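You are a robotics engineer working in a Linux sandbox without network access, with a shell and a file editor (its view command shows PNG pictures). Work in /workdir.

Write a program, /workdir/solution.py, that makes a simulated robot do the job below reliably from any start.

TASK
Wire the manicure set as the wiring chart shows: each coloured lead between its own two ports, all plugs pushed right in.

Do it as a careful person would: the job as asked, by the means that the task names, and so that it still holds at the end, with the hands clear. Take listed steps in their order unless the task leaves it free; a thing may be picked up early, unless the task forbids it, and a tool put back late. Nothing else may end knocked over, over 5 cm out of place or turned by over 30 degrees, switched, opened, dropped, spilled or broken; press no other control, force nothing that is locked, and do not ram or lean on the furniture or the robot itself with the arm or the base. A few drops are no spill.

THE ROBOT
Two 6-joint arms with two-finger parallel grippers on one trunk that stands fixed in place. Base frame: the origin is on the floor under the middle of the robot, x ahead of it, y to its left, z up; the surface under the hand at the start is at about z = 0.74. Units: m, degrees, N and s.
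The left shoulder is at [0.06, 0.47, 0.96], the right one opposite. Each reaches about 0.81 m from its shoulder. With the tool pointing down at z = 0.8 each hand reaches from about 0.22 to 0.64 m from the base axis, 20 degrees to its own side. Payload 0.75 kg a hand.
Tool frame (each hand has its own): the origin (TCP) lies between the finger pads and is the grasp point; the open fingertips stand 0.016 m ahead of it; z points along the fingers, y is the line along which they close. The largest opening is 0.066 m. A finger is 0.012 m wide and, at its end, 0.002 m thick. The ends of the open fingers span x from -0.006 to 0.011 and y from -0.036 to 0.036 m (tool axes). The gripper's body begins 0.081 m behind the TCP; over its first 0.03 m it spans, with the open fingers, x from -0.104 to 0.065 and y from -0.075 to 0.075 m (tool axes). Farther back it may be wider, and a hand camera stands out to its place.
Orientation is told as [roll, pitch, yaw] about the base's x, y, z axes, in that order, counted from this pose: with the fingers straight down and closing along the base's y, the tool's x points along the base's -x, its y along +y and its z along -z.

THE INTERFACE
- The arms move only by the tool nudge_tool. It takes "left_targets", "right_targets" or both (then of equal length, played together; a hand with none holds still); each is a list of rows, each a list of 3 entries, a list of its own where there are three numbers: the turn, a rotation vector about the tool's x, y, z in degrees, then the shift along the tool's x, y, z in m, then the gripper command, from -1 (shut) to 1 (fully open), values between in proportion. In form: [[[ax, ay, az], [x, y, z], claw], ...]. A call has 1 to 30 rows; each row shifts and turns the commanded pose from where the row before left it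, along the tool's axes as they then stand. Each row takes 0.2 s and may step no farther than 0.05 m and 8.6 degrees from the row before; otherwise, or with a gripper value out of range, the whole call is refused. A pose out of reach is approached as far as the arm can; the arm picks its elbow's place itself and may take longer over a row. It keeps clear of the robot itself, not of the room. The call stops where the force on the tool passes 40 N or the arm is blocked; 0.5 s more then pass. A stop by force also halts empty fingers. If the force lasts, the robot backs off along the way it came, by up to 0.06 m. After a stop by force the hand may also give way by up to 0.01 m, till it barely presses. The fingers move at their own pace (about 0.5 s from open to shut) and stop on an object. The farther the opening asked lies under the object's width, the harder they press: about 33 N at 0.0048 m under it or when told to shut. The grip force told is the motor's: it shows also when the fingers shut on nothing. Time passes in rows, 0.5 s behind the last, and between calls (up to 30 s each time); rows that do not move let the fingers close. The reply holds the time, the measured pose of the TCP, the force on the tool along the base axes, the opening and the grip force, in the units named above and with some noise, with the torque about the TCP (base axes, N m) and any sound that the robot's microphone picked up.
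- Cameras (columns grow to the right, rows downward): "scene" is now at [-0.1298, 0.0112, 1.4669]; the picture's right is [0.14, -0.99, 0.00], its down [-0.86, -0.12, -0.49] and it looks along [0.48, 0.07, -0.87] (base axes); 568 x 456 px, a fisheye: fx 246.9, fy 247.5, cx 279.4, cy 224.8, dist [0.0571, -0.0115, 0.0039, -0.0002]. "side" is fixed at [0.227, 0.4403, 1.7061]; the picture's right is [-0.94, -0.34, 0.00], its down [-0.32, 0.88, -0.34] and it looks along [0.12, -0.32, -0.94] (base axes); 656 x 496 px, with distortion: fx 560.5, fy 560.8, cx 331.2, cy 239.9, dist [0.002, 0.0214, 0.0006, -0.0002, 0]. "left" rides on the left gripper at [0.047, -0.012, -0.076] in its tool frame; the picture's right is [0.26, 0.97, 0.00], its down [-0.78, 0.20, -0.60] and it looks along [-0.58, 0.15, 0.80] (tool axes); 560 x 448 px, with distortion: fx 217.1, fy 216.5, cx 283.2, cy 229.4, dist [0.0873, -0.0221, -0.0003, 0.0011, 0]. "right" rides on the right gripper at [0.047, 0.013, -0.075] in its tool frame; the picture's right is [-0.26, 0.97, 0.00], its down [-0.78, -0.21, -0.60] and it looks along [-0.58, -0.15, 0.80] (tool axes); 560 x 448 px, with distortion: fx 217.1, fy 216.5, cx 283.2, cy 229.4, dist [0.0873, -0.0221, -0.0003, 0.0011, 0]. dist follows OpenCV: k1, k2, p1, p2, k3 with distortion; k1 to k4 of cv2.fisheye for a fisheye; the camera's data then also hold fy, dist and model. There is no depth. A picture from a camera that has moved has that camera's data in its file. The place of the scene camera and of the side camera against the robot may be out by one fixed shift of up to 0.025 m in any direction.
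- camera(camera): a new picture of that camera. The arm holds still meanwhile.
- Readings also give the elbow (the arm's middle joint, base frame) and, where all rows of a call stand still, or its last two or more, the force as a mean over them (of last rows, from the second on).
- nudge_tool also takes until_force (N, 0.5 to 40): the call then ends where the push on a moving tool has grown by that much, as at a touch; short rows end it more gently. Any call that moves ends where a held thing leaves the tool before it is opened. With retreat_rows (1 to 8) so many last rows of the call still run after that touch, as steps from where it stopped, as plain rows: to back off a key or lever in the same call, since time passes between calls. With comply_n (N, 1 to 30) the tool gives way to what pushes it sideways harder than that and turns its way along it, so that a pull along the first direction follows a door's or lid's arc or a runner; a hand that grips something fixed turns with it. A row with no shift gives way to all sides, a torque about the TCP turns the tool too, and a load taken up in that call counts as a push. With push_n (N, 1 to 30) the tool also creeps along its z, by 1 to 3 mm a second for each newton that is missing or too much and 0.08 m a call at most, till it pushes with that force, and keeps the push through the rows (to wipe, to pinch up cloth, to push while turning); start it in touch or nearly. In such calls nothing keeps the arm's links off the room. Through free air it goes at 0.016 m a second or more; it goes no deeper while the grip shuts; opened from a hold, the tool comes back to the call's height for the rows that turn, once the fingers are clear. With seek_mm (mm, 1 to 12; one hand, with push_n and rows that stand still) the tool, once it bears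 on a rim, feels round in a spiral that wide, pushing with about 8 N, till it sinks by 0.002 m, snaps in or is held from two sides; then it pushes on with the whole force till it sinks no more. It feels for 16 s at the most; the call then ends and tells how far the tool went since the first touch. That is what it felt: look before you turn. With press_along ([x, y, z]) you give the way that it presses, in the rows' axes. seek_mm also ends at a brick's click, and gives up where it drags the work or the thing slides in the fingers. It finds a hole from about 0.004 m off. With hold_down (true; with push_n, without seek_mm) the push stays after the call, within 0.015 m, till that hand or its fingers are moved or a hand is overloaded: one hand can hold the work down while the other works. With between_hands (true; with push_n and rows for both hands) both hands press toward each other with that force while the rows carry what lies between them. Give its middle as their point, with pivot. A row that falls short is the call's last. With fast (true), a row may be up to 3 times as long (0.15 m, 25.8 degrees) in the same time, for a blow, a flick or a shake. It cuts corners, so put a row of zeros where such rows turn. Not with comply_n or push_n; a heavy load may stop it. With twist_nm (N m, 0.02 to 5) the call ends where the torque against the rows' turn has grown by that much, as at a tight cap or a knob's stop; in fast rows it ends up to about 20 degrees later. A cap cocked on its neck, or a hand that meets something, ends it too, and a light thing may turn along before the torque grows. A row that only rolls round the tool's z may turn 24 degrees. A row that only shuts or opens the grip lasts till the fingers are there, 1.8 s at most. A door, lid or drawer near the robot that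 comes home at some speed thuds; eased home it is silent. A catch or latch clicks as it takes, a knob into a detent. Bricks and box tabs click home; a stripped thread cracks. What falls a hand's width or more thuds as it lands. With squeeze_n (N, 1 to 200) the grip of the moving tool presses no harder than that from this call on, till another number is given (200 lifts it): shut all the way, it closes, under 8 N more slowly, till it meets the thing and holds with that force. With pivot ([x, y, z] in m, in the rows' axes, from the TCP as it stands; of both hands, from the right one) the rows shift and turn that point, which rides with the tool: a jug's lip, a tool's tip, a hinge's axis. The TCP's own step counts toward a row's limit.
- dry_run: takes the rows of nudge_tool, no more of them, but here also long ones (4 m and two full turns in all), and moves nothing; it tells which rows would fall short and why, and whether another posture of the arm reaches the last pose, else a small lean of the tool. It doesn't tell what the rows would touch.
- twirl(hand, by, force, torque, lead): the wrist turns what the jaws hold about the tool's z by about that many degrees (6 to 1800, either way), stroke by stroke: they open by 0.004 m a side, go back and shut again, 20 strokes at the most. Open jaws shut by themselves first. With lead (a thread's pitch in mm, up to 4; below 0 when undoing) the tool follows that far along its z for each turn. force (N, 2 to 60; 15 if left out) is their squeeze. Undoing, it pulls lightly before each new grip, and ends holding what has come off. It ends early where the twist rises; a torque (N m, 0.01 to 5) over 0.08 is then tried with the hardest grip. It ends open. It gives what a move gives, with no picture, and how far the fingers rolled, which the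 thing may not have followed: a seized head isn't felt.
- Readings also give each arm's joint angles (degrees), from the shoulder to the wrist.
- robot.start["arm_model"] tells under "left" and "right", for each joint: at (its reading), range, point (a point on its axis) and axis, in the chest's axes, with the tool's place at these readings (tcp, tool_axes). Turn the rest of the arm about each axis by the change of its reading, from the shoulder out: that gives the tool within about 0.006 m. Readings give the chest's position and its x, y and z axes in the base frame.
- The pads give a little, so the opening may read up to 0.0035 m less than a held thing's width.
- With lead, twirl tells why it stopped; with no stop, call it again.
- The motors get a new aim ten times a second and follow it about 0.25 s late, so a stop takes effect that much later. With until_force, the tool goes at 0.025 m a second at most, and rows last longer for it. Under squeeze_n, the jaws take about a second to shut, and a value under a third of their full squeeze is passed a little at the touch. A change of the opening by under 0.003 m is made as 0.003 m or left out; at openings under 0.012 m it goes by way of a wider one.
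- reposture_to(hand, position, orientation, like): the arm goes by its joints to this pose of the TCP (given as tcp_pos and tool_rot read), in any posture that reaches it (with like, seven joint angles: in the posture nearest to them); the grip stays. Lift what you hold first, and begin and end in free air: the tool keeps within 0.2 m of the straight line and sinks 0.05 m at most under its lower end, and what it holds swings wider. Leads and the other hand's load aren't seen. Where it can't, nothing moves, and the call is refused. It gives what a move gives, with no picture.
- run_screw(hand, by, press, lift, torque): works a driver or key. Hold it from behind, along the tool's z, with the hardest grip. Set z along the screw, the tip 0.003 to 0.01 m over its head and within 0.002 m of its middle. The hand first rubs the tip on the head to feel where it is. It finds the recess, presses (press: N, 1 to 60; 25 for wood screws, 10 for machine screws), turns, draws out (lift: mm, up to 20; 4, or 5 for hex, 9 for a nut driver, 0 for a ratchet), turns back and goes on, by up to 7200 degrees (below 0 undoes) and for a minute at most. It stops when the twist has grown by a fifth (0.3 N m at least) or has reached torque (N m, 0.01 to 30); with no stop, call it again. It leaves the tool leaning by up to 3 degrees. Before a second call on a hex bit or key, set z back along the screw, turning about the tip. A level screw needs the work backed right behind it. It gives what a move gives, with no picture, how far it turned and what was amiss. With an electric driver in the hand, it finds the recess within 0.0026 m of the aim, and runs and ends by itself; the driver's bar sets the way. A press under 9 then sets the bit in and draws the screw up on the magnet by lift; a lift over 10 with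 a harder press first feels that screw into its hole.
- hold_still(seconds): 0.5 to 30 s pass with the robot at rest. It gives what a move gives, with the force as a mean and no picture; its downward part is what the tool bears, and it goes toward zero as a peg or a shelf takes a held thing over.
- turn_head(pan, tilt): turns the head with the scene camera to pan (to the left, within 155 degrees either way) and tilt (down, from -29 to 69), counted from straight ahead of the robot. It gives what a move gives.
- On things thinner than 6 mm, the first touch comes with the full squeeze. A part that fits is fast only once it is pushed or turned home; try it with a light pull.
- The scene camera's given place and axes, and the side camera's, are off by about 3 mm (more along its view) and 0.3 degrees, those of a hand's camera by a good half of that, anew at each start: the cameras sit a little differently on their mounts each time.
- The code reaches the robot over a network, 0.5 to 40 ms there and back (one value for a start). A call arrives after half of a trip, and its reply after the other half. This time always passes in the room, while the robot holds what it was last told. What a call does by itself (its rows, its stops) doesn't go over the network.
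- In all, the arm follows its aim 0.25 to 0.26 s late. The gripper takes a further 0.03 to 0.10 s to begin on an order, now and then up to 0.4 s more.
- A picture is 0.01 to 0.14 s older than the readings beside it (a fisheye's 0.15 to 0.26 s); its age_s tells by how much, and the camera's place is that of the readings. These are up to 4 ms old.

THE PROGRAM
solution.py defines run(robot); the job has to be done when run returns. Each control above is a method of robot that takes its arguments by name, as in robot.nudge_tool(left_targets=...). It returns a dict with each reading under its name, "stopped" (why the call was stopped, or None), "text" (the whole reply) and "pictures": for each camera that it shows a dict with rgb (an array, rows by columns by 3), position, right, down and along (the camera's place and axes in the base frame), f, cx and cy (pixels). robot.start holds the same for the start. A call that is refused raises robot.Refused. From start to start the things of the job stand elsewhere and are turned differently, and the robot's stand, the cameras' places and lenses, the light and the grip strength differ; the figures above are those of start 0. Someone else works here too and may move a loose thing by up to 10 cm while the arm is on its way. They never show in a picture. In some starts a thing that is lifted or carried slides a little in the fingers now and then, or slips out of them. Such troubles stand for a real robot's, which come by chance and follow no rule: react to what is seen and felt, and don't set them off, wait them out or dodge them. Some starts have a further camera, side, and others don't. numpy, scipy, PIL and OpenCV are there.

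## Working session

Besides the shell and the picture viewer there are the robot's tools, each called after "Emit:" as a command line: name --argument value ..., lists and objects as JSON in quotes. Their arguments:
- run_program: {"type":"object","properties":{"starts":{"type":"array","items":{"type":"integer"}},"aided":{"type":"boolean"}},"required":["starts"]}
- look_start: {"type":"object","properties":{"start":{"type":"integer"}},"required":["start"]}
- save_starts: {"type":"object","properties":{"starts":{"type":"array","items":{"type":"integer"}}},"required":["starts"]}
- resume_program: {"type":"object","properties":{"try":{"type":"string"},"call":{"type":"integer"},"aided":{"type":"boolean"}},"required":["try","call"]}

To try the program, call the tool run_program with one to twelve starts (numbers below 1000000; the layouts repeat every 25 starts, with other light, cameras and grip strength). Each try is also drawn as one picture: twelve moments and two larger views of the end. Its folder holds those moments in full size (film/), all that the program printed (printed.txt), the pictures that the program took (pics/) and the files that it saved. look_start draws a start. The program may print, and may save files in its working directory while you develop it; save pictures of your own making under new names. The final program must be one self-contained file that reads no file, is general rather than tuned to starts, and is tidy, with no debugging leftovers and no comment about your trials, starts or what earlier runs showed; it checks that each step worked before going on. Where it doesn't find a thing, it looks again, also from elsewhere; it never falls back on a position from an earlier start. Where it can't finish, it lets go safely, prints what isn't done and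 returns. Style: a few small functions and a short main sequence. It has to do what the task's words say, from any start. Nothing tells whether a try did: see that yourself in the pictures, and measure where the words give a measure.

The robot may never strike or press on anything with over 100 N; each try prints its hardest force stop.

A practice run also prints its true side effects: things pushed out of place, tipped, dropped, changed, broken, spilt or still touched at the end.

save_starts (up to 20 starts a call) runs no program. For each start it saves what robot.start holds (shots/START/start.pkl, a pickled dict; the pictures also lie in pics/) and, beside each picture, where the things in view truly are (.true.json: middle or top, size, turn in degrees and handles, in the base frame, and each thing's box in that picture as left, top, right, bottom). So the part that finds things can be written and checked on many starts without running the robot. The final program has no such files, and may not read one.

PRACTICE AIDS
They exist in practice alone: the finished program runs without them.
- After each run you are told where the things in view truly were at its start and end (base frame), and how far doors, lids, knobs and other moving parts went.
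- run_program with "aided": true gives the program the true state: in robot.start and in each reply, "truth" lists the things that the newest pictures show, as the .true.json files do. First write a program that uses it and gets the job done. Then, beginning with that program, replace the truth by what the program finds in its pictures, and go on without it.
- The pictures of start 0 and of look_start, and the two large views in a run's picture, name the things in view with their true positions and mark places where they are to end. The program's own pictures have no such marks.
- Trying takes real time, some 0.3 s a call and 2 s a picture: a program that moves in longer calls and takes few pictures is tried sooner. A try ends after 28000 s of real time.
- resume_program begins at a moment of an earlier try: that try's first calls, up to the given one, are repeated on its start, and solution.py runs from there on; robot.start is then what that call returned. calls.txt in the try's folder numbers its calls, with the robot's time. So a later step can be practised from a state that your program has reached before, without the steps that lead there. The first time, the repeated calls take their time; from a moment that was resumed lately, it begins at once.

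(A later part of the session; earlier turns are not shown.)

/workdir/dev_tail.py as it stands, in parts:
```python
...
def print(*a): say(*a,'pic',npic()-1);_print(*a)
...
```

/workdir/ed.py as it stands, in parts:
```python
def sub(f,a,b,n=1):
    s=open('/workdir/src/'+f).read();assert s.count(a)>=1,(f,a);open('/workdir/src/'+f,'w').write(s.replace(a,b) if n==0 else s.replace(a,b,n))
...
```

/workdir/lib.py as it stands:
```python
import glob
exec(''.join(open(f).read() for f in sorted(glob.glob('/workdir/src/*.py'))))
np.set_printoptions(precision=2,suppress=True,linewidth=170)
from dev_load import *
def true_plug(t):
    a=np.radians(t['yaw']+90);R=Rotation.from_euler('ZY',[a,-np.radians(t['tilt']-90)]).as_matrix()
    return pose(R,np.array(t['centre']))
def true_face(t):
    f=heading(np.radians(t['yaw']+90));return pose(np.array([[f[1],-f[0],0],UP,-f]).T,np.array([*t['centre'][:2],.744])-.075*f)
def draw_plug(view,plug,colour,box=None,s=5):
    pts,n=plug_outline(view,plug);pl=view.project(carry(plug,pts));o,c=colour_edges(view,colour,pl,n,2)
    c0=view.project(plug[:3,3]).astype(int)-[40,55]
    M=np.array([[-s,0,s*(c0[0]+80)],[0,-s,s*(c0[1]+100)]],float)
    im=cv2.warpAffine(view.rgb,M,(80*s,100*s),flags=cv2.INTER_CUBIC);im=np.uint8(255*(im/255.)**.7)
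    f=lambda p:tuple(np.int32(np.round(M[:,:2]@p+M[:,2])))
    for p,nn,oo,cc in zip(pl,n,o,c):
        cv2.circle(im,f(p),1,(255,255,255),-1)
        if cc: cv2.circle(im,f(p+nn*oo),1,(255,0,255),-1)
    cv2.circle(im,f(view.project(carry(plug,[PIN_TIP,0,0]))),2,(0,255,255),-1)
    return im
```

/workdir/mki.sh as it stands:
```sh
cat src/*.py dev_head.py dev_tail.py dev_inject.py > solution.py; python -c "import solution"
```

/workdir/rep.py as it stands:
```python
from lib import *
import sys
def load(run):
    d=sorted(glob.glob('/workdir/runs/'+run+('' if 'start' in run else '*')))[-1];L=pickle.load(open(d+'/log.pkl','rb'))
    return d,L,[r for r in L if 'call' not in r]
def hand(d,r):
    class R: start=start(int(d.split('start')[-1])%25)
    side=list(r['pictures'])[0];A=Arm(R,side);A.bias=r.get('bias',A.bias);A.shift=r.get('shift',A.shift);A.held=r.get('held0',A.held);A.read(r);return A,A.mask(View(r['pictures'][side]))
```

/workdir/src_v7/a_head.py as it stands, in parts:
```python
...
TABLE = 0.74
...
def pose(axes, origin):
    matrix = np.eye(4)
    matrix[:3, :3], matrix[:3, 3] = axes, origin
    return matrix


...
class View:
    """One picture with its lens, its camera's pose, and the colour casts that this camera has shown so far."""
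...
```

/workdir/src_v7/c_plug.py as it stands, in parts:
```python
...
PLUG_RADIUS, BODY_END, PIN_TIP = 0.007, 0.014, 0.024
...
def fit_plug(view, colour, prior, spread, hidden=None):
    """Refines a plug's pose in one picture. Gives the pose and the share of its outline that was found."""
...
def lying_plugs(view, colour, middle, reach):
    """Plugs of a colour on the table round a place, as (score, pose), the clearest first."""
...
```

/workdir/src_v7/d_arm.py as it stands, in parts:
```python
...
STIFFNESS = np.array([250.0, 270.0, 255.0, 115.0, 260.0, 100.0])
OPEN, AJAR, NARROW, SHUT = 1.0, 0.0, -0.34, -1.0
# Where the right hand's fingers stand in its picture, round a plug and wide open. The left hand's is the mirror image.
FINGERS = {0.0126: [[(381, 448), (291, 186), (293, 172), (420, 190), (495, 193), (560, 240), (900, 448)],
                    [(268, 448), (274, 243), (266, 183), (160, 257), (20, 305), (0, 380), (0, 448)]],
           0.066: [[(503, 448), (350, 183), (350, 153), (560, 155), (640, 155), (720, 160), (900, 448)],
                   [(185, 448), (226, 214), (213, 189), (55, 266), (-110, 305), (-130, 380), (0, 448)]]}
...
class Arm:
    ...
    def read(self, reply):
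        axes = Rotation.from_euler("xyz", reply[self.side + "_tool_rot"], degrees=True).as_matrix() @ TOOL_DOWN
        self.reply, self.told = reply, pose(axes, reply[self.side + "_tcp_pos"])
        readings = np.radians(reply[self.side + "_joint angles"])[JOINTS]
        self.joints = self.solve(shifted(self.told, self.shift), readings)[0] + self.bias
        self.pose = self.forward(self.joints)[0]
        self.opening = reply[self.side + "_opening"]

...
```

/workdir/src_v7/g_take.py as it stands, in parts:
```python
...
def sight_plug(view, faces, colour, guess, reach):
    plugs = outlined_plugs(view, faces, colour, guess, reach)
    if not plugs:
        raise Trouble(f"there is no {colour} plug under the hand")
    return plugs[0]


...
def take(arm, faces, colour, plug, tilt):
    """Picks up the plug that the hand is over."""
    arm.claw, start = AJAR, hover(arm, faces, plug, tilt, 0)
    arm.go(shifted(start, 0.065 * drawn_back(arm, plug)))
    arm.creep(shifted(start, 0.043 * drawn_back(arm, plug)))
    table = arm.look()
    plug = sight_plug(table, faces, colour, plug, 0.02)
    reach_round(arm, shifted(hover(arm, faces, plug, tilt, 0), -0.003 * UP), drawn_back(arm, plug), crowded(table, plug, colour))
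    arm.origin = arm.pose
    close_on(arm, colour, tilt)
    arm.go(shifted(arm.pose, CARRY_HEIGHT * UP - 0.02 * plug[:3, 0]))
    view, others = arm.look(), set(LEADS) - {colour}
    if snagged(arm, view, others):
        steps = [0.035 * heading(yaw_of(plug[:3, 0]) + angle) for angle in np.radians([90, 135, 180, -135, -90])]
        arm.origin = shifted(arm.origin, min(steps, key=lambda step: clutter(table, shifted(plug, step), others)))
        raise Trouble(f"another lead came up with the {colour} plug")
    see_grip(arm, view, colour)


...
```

View /workdir/runs/029_start104/film.png

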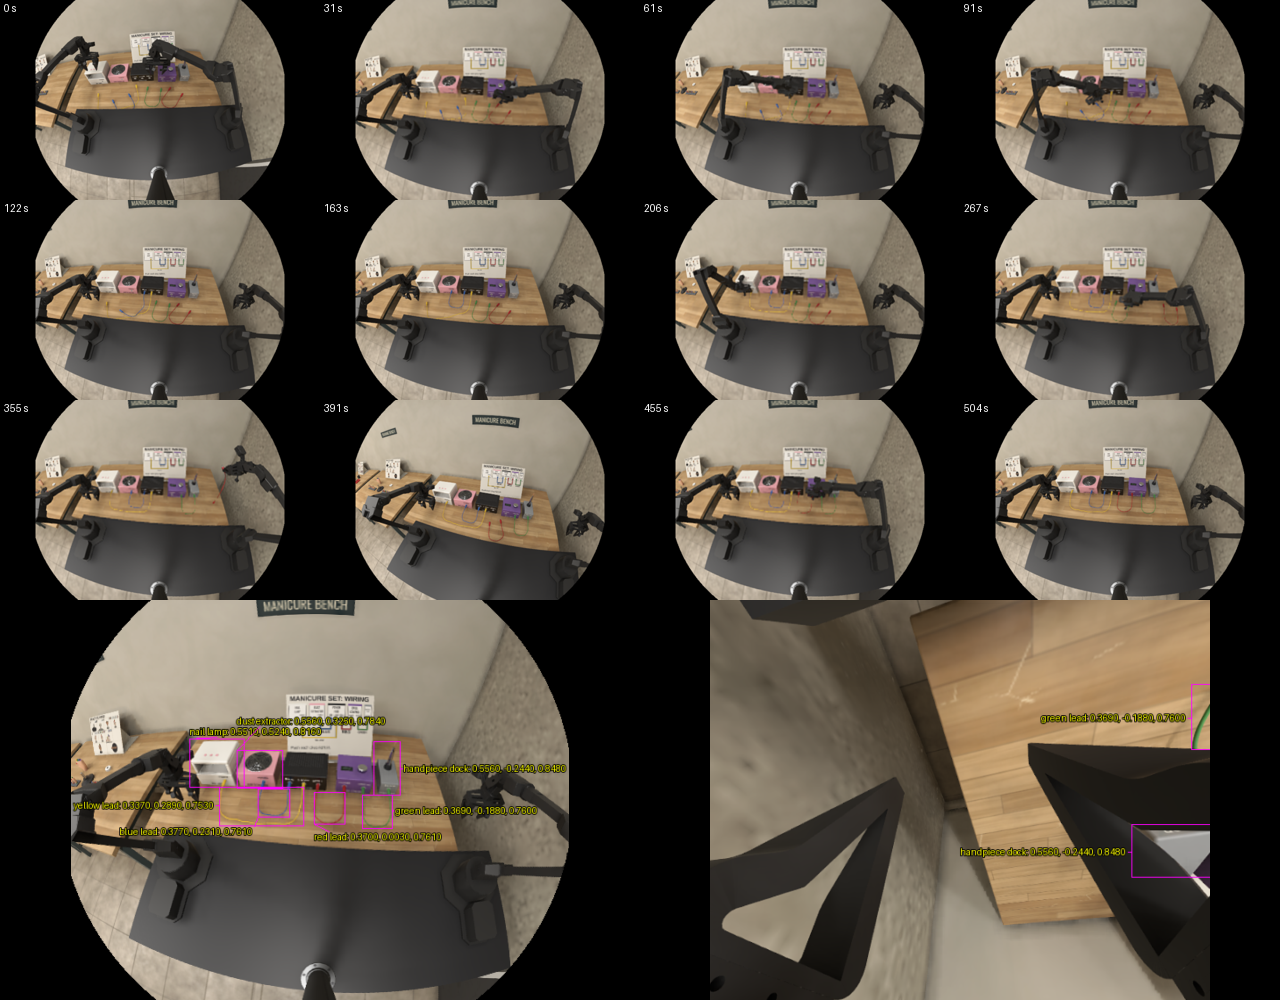

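```bash
cd /workdir; ls runs/029_start104 runs/029_start104/film; ls runs/029_start104/pics | wc -l; ls runs/029_start104/pics | grep scene | grep png | tr '\n' ' '; head -5 runs/029_start104/calls.txt; cat top4.py
```

```text
runs/029_start104:
calls.txt
film
film.png
pics
printed.txt
solution.py

runs/029_start104/film:
00_0s.png
01_31s.png
02_61s.png
03_91s.png
04_122s.png
05_163s.png
06_206s.png
07_267s.png
08_355s.png
09_391s.png
10_455s.png
11_504s.png
304
000_scene.png 005_scene.png 034_scene.png 086_scene.png 139_scene.png 189_scene.png 236_scene.png 260_scene.png 262_scene.png 311_scene.png 358_scene.png 381_scene.png 383_scene.png 393_scene.png 439_scene.png 489_scene.png 1 1.8 s nudge_tool
2 5.1 s nudge_tool
3 6.2 s turn_head
4 6.2 s camera
5 9.6 s nudge_tool
from rep import *
ims=[]
for a in sys.argv[1:]:
    run,*rng=a.split(':')
    d,L,P=load(run);S=[(k,r) for k,r in enumerate(P) if 'scene' in r['pictures']]
    y0=find_units(View(S[0][1]['pictures']['scene']))['POWER HUB'][1,3]
    for k,r in S[1:][slice(*map(int,rng)) if rng else slice(None)]:
        v=View(r['pictures']['scene']);x,y=np.mgrid[0.62:0.14:-0.0025,y0+.5:y0-.7:-0.0025]
        im=v.sample(v.rgb,np.dstack([x,y,0*x+TABLE+.005])).copy();cv2.putText(im,run[9:]+':%d'%k,(5,180),0,.6,(255,255,0),2);ims.append(im)
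save('g1',grid(ims,4))
```

```bash
cd /workdir; cat > fin.py <<'E'
import sys,glob,cv2,numpy as np
rows=[]
for run in sys.argv[1:]:
    fs=sorted(f for f in glob.glob(f'runs/{run}/pics/*.png') if 'scene' not in f and 'side' not in f)[-8:]
    ims=[]
    for f in fs:
        im=cv2.imread(f)[60:330,170:390].copy();cv2.putText(im,run[9:]+':'+f.split('/')[-1][:5],(3,14),0,.45,(0,255,255),1);ims.append(im)
    rows.append(np.hstack(ims))
cv2.imwrite('v/fin.png',np.vstack(rows))
E
python fin.py 029_start104 029_start105 029_start109; cat > mont.py <<'E'
import sys,glob,cv2,numpy as np
ims=[]
for a in sys.argv[1:]:
    run,ks=a.split(':')
    for k in ks.split(','):
        for f in glob.glob(f'runs/{run}/pics/{int(k):03d}_*.png'):
            im=cv2.resize(cv2.imread(f),(560,448));cv2.putText(im,run[9:]+':'+k,(3,20),0,.7,(0,255,255),2);ims.append(im)
while len(ims)%3: ims.append(0*ims[0])
cv2.imwrite('v/m.png',np.vstack([np.hstack(ims[i:i+3]) for i in range(0,len(ims),3)]))
E
ls runs/029_start104/pics | grep png | tr '\n' ' ' | cut -c1500-2200; echo; ls runs/029_start103/pics | grep png | grep -A1 scene | tr '\n' ' '
```

```text
left.png 387_left.png 390_left.png 393_scene.png 395_left.png 397_left.png 400_left.png 406_left.png 410_left.png 412_left.png 414_left.png 417_left.png 419_left.png 421_left.png 426_left.png 432_left.png 436_left.png 439_scene.png 441_right.png 443_right.png 446_right.png 451_right.png 455_right.png 457_right.png 459_right.png 461_right.png 463_right.png 465_right.png 471_right.png 478_right.png 482_right.png 486_right.png 489_scene.png 491_left.png 493_left.png 495_left.png 497_left.png 499_left.png 502_right.png 504_right.png 507_right.png 

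000_scene.png 000_side.png 005_scene.png 007_left.png -- 034_scene.png 037_left.png -- 088_scene.png 091_left.png -- 140_scene.png 142_left.png -- 191_scene.png 193_left.png -- 245_scene.png 247_right.png -- 269_scene.png 271_scene.png 273_right.png -- 328_scene.png 330_right.png -- 380_scene.png 382_right.png -- 403_scene.png 405_scene.png 407_left.png -- 415_scene.png 417_left.png -- 461_scene.png 463_right.png -- 507_scene.png 509_left.png 
```

View /workdir/v/fin.png

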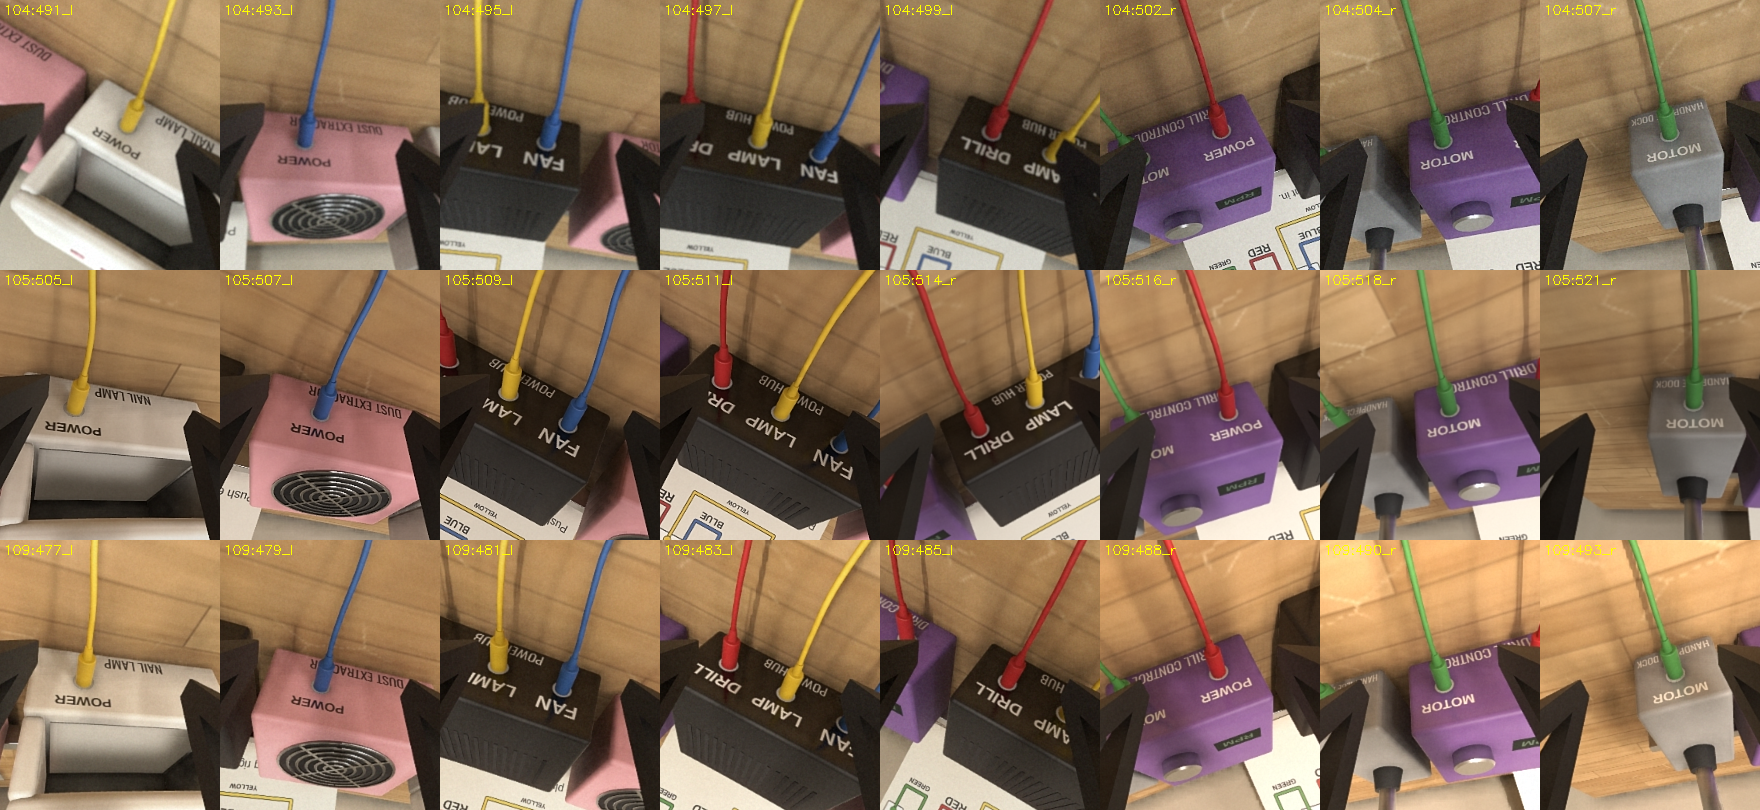

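```bash
cd /workdir; ls runs/029_start103/pics | grep png | grep -A6 405_ | tr '\n' ' '; python mont.py 029_start104:383,387,390,393,395,397 029_start103:409,412,417
```

```text
405_scene.png 407_left.png 409_left.png 412_left.png 415_scene.png 417_left.png 419_left.png 
```

View /workdir/v/m.png

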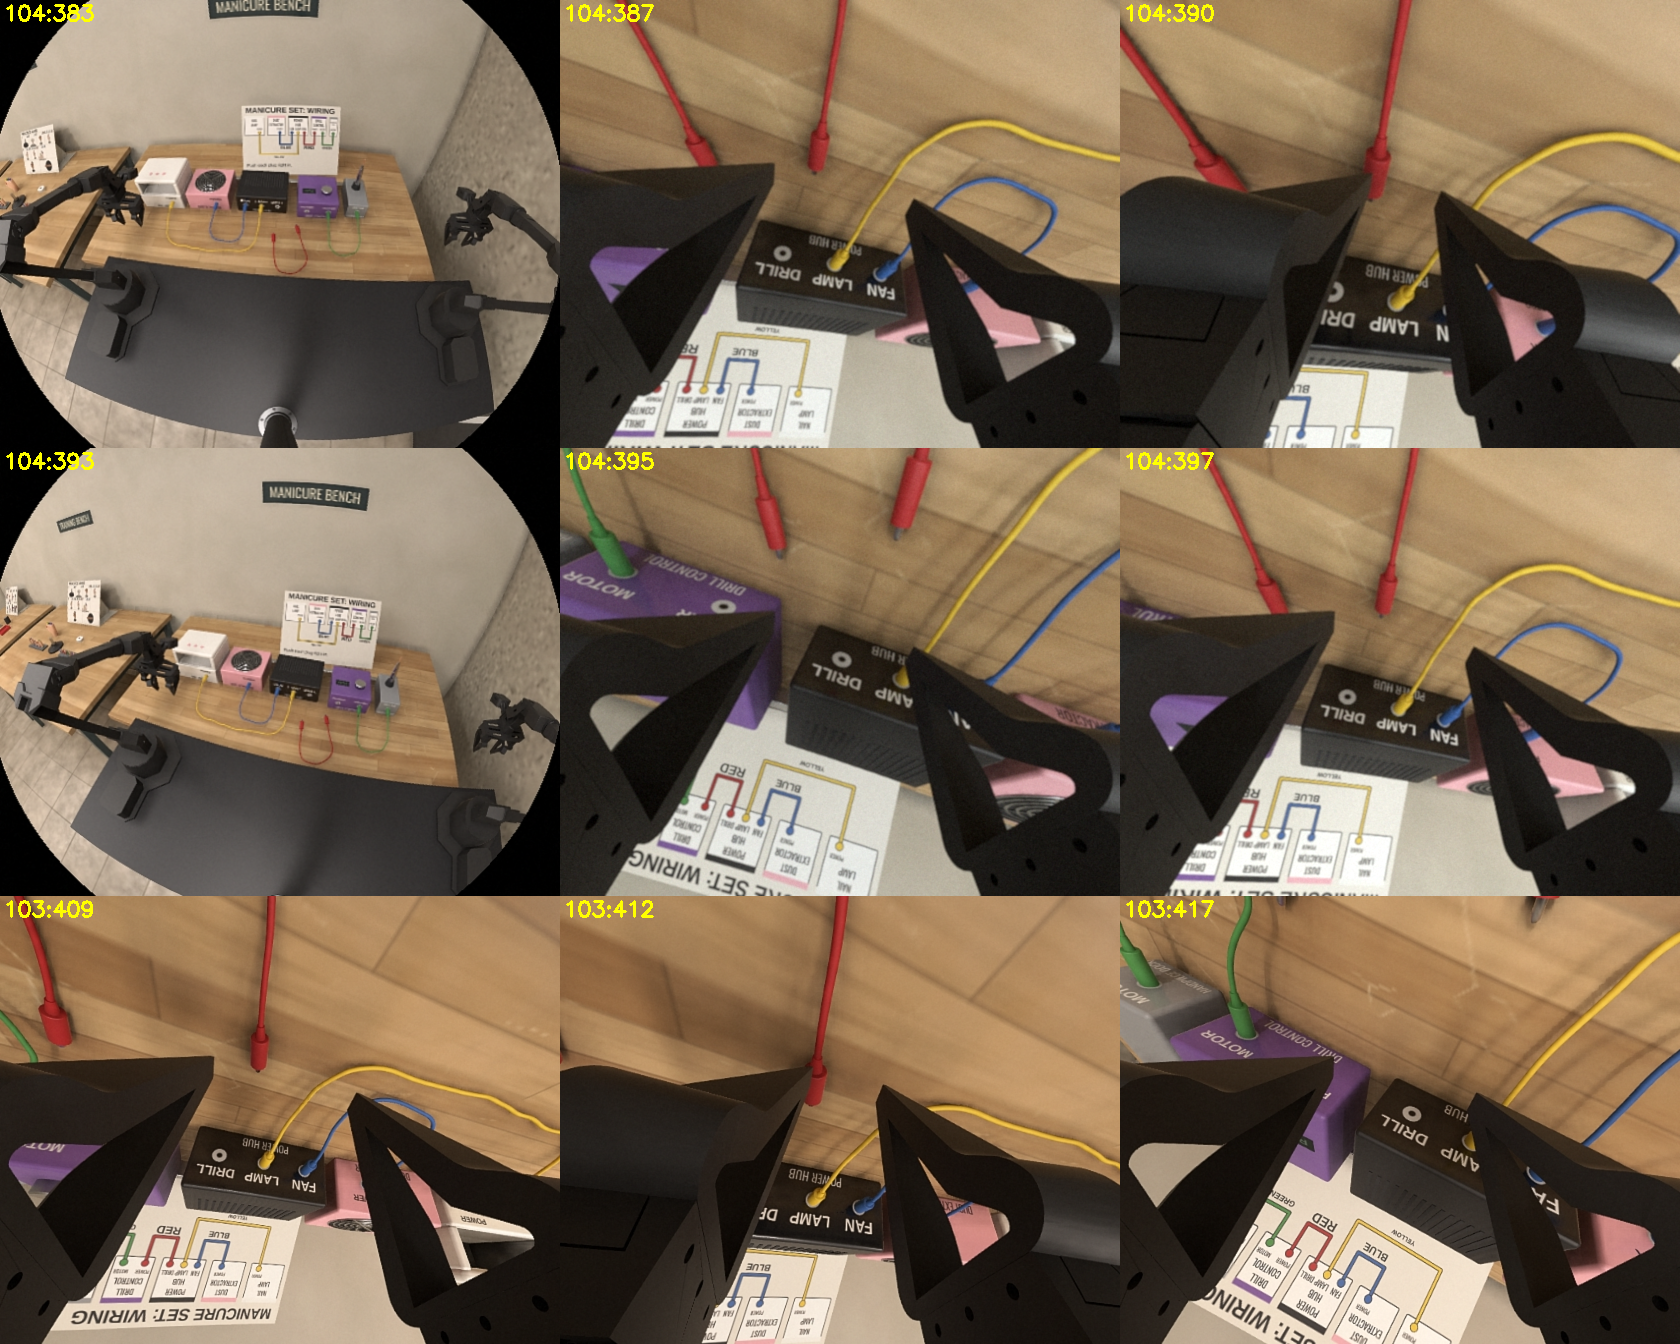

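```bash
cd /workdir; grep -l "under the hand" runs/02[5-9]*/printed.txt; cat rep.py | head -30; cat runs/029_start104/pics/390_left.json | cut -c1-600; cat ed.py
```

```text
runs/025_start13/printed.txt
runs/027_start50/printed.txt
runs/027_start57/printed.txt
runs/027_start62/printed.txt
runs/029_start103/printed.txt
runs/029_start104/printed.txt
from lib import *
import sys
def load(run):
    d=sorted(glob.glob('/workdir/runs/'+run+('' if 'start' in run else '*')))[-1];L=pickle.load(open(d+'/log.pkl','rb'))
    return d,L,[r for r in L if 'call' not in r]
def hand(d,r):
    class R: start=start(int(d.split('start')[-1])%25)
    side=list(r['pictures'])[0];A=Arm(R,side);A.bias=r.get('bias',A.bias);A.shift=r.get('shift',A.shift);A.held=r.get('held0',A.held);A.read(r);return A,A.mask(View(r['pictures'][side]))
{"position": [0.2808, 0.053, 0.8482], "right": [-0.3856, 0.9197, -0.074], "down": [0.5604, 0.2971, 0.7731], "along": [0.7331, 0.2566, -0.6299], "f": 217.1, "cx": 283.2, "cy": 229.4, "fy": 216.5, "dist": [0.0873, -0.0221, -0.0003, 0.0011, 0], "model": "radial", "age_s": 0.072}
def sub(f,a,b,n=1):
    s=open('/workdir/src/'+f).read();assert s.count(a)>=1,(f,a);open('/workdir/src/'+f,'w').write(s.replace(a,b) if n==0 else s.replace(a,b,n))
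def between(f,a,b,new):
    s=open('/workdir/src/'+f).read();i=s.index(a);j=s.index(b,i) if b else len(s);open('/workdir/src/'+f,'w').write(s[:i]+new+s[j:])
```

```bash
cd /workdir; cat > t27.py <<'E'
import json,glob,cv2,numpy as np,importlib.util,sys
src=''.join(open(f).read() for f in sorted(glob.glob('src/*.py')));exec(src)
def pic(run,k):
    f=glob.glob(f'runs/{run}/pics/{k:03d}_*.png')[0];j=json.load(open(f[:-4]+'.json'));j['rgb']=cv2.imread(f)[...,::-1].copy();return j,f.split('_')[-1][:-4]
ims=[]
for run,k in (('029_start104',390),('029_start104',400),('029_start103',412),('029_start103',422)):
    j,side=pic(run,k);out=[]
    for masked in (1,0):
        v=View(j);sign=1 if side=='left' else -1
        if masked:
            (near,narrow),(far,wide)=FINGERS.items()
            for o in narrow+(0.033-near)/(far-near)*np.subtract(wide,narrow):
                o[:,0]=v.centre[0]-sign*(o[:,0]-v.centre[0]);cv2.fillPoly(v.free,[np.int32(o)],0)
            im=j['rgb'].copy();im[v.free==0]=im[v.free==0]//2+np.uint8([0,60,60]);ims.append(cv2.resize(im[100:250,200:350],None,fx=3,fy=3)[...,::-1])
        mid=v.pose[:3,3]+v.pose[:3,2]*0.12;mid[2]=TABLE+PLUG_RADIUS
        ps=lying_plugs(v,'red',mid,(0.05,0.05))[:1]
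        out.append([(round(float(s),2),round(fit_plug(v,'red',p,[0.01,0.01,0.002,0.01,0.04,0.15])[1],2)) for s,p in ps])
    print(run,k,'masked',out[0],'unmasked',out[1])
cv2.imwrite('v/m.png',np.hstack(ims))
E
ls runs/029_start103/pics | grep png | grep -A3 419_; python t27.py
```

```text
419_left.png
422_left.png
427_left.png
431_left.png
029_start104 390 masked [(0.66, np.float64(0.65))] unmasked [(0.74, np.float64(0.62))]
029_start104 400 masked [(0.91, np.float64(0.73))] unmasked [(0.93, np.float64(0.73))]
029_start103 412 masked [(0.69, np.float64(0.15))] unmasked [(0.71, np.float64(0.56))]
029_start103 422 masked [(0.92, np.float64(0.72))] unmasked [(0.94, np.float64(0.72))]
```

View /workdir/v/m.png

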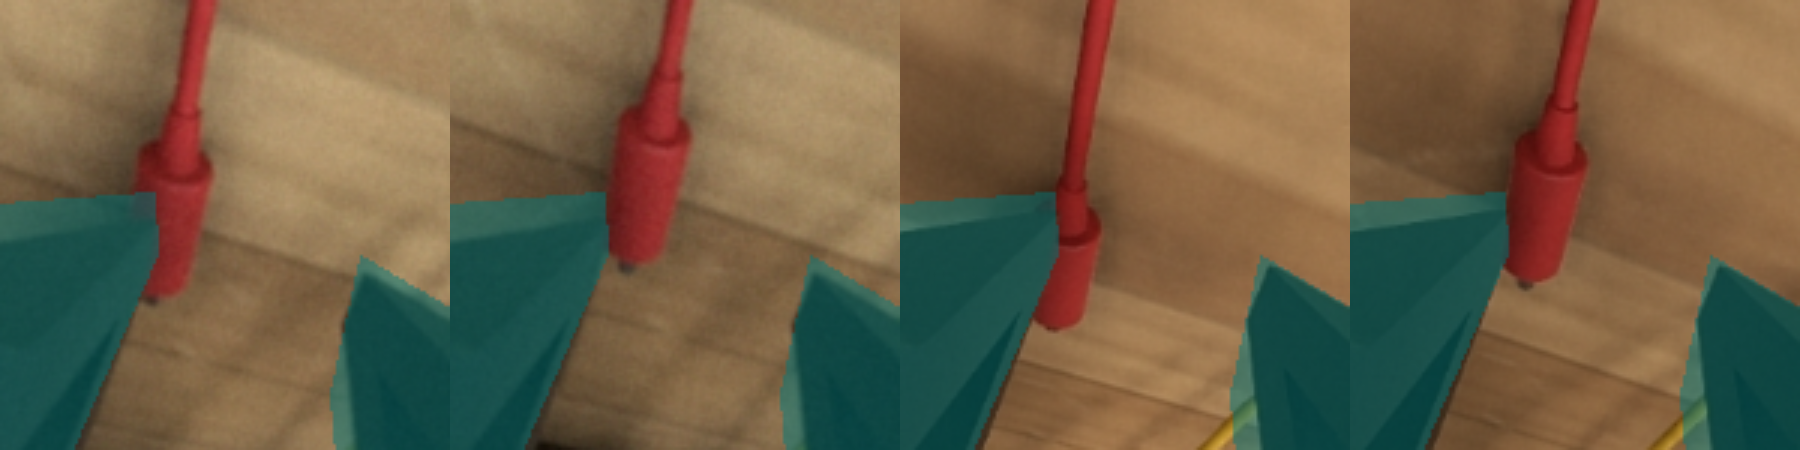

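```bash
cd /workdir; python - <<'E'
from ed import *
sub('d_arm.py','OPEN, AJAR, NARROW, SHUT = 1.0, 0.0, -0.34, -1.0','OPEN, WIDE, AJAR, NARROW, SHUT = 1.0, 0.4, 0.0, -0.34, -1.0')
sub('g_take.py','arm.claw, start = AJAR, hover','arm.claw, start = WIDE, hover')
sub('g_take.py','    plug = sight_plug(table, faces, colour, plug, 0.02)\n','    arm.claw, plug = AJAR, sight_plug(table, faces, colour, plug, 0.02)\n')
s=open('src/d_arm.py').read().rstrip('\n')+'\n';open('src/d_arm.py','w').write(s)
E
cat src/*.py > solution.py; python -c "
import solution,re
s=open('solution.py').read();print(len(re.findall(r'\n\n\n\n',s)))"; diff <(cat src_v7/*.py) solution.py
```

```text
0
404c404
< OPEN, AJAR, NARROW, SHUT = 1.0, 0.0, -0.34, -1.0
---
> OPEN, WIDE, AJAR, NARROW, SHUT = 1.0, 0.4, 0.0, -0.34, -1.0
548d547
< 
911c910
<     arm.claw, start = AJAR, hover(arm, faces, plug, tilt, 0)
---
>     arm.claw, start = WIDE, hover(arm, faces, plug, tilt, 0)
915c914
<     plug = sight_plug(table, faces, colour, plug, 0.02)
---
>     arm.claw, plug = AJAR, sight_plug(table, faces, colour, plug, 0.02)
```

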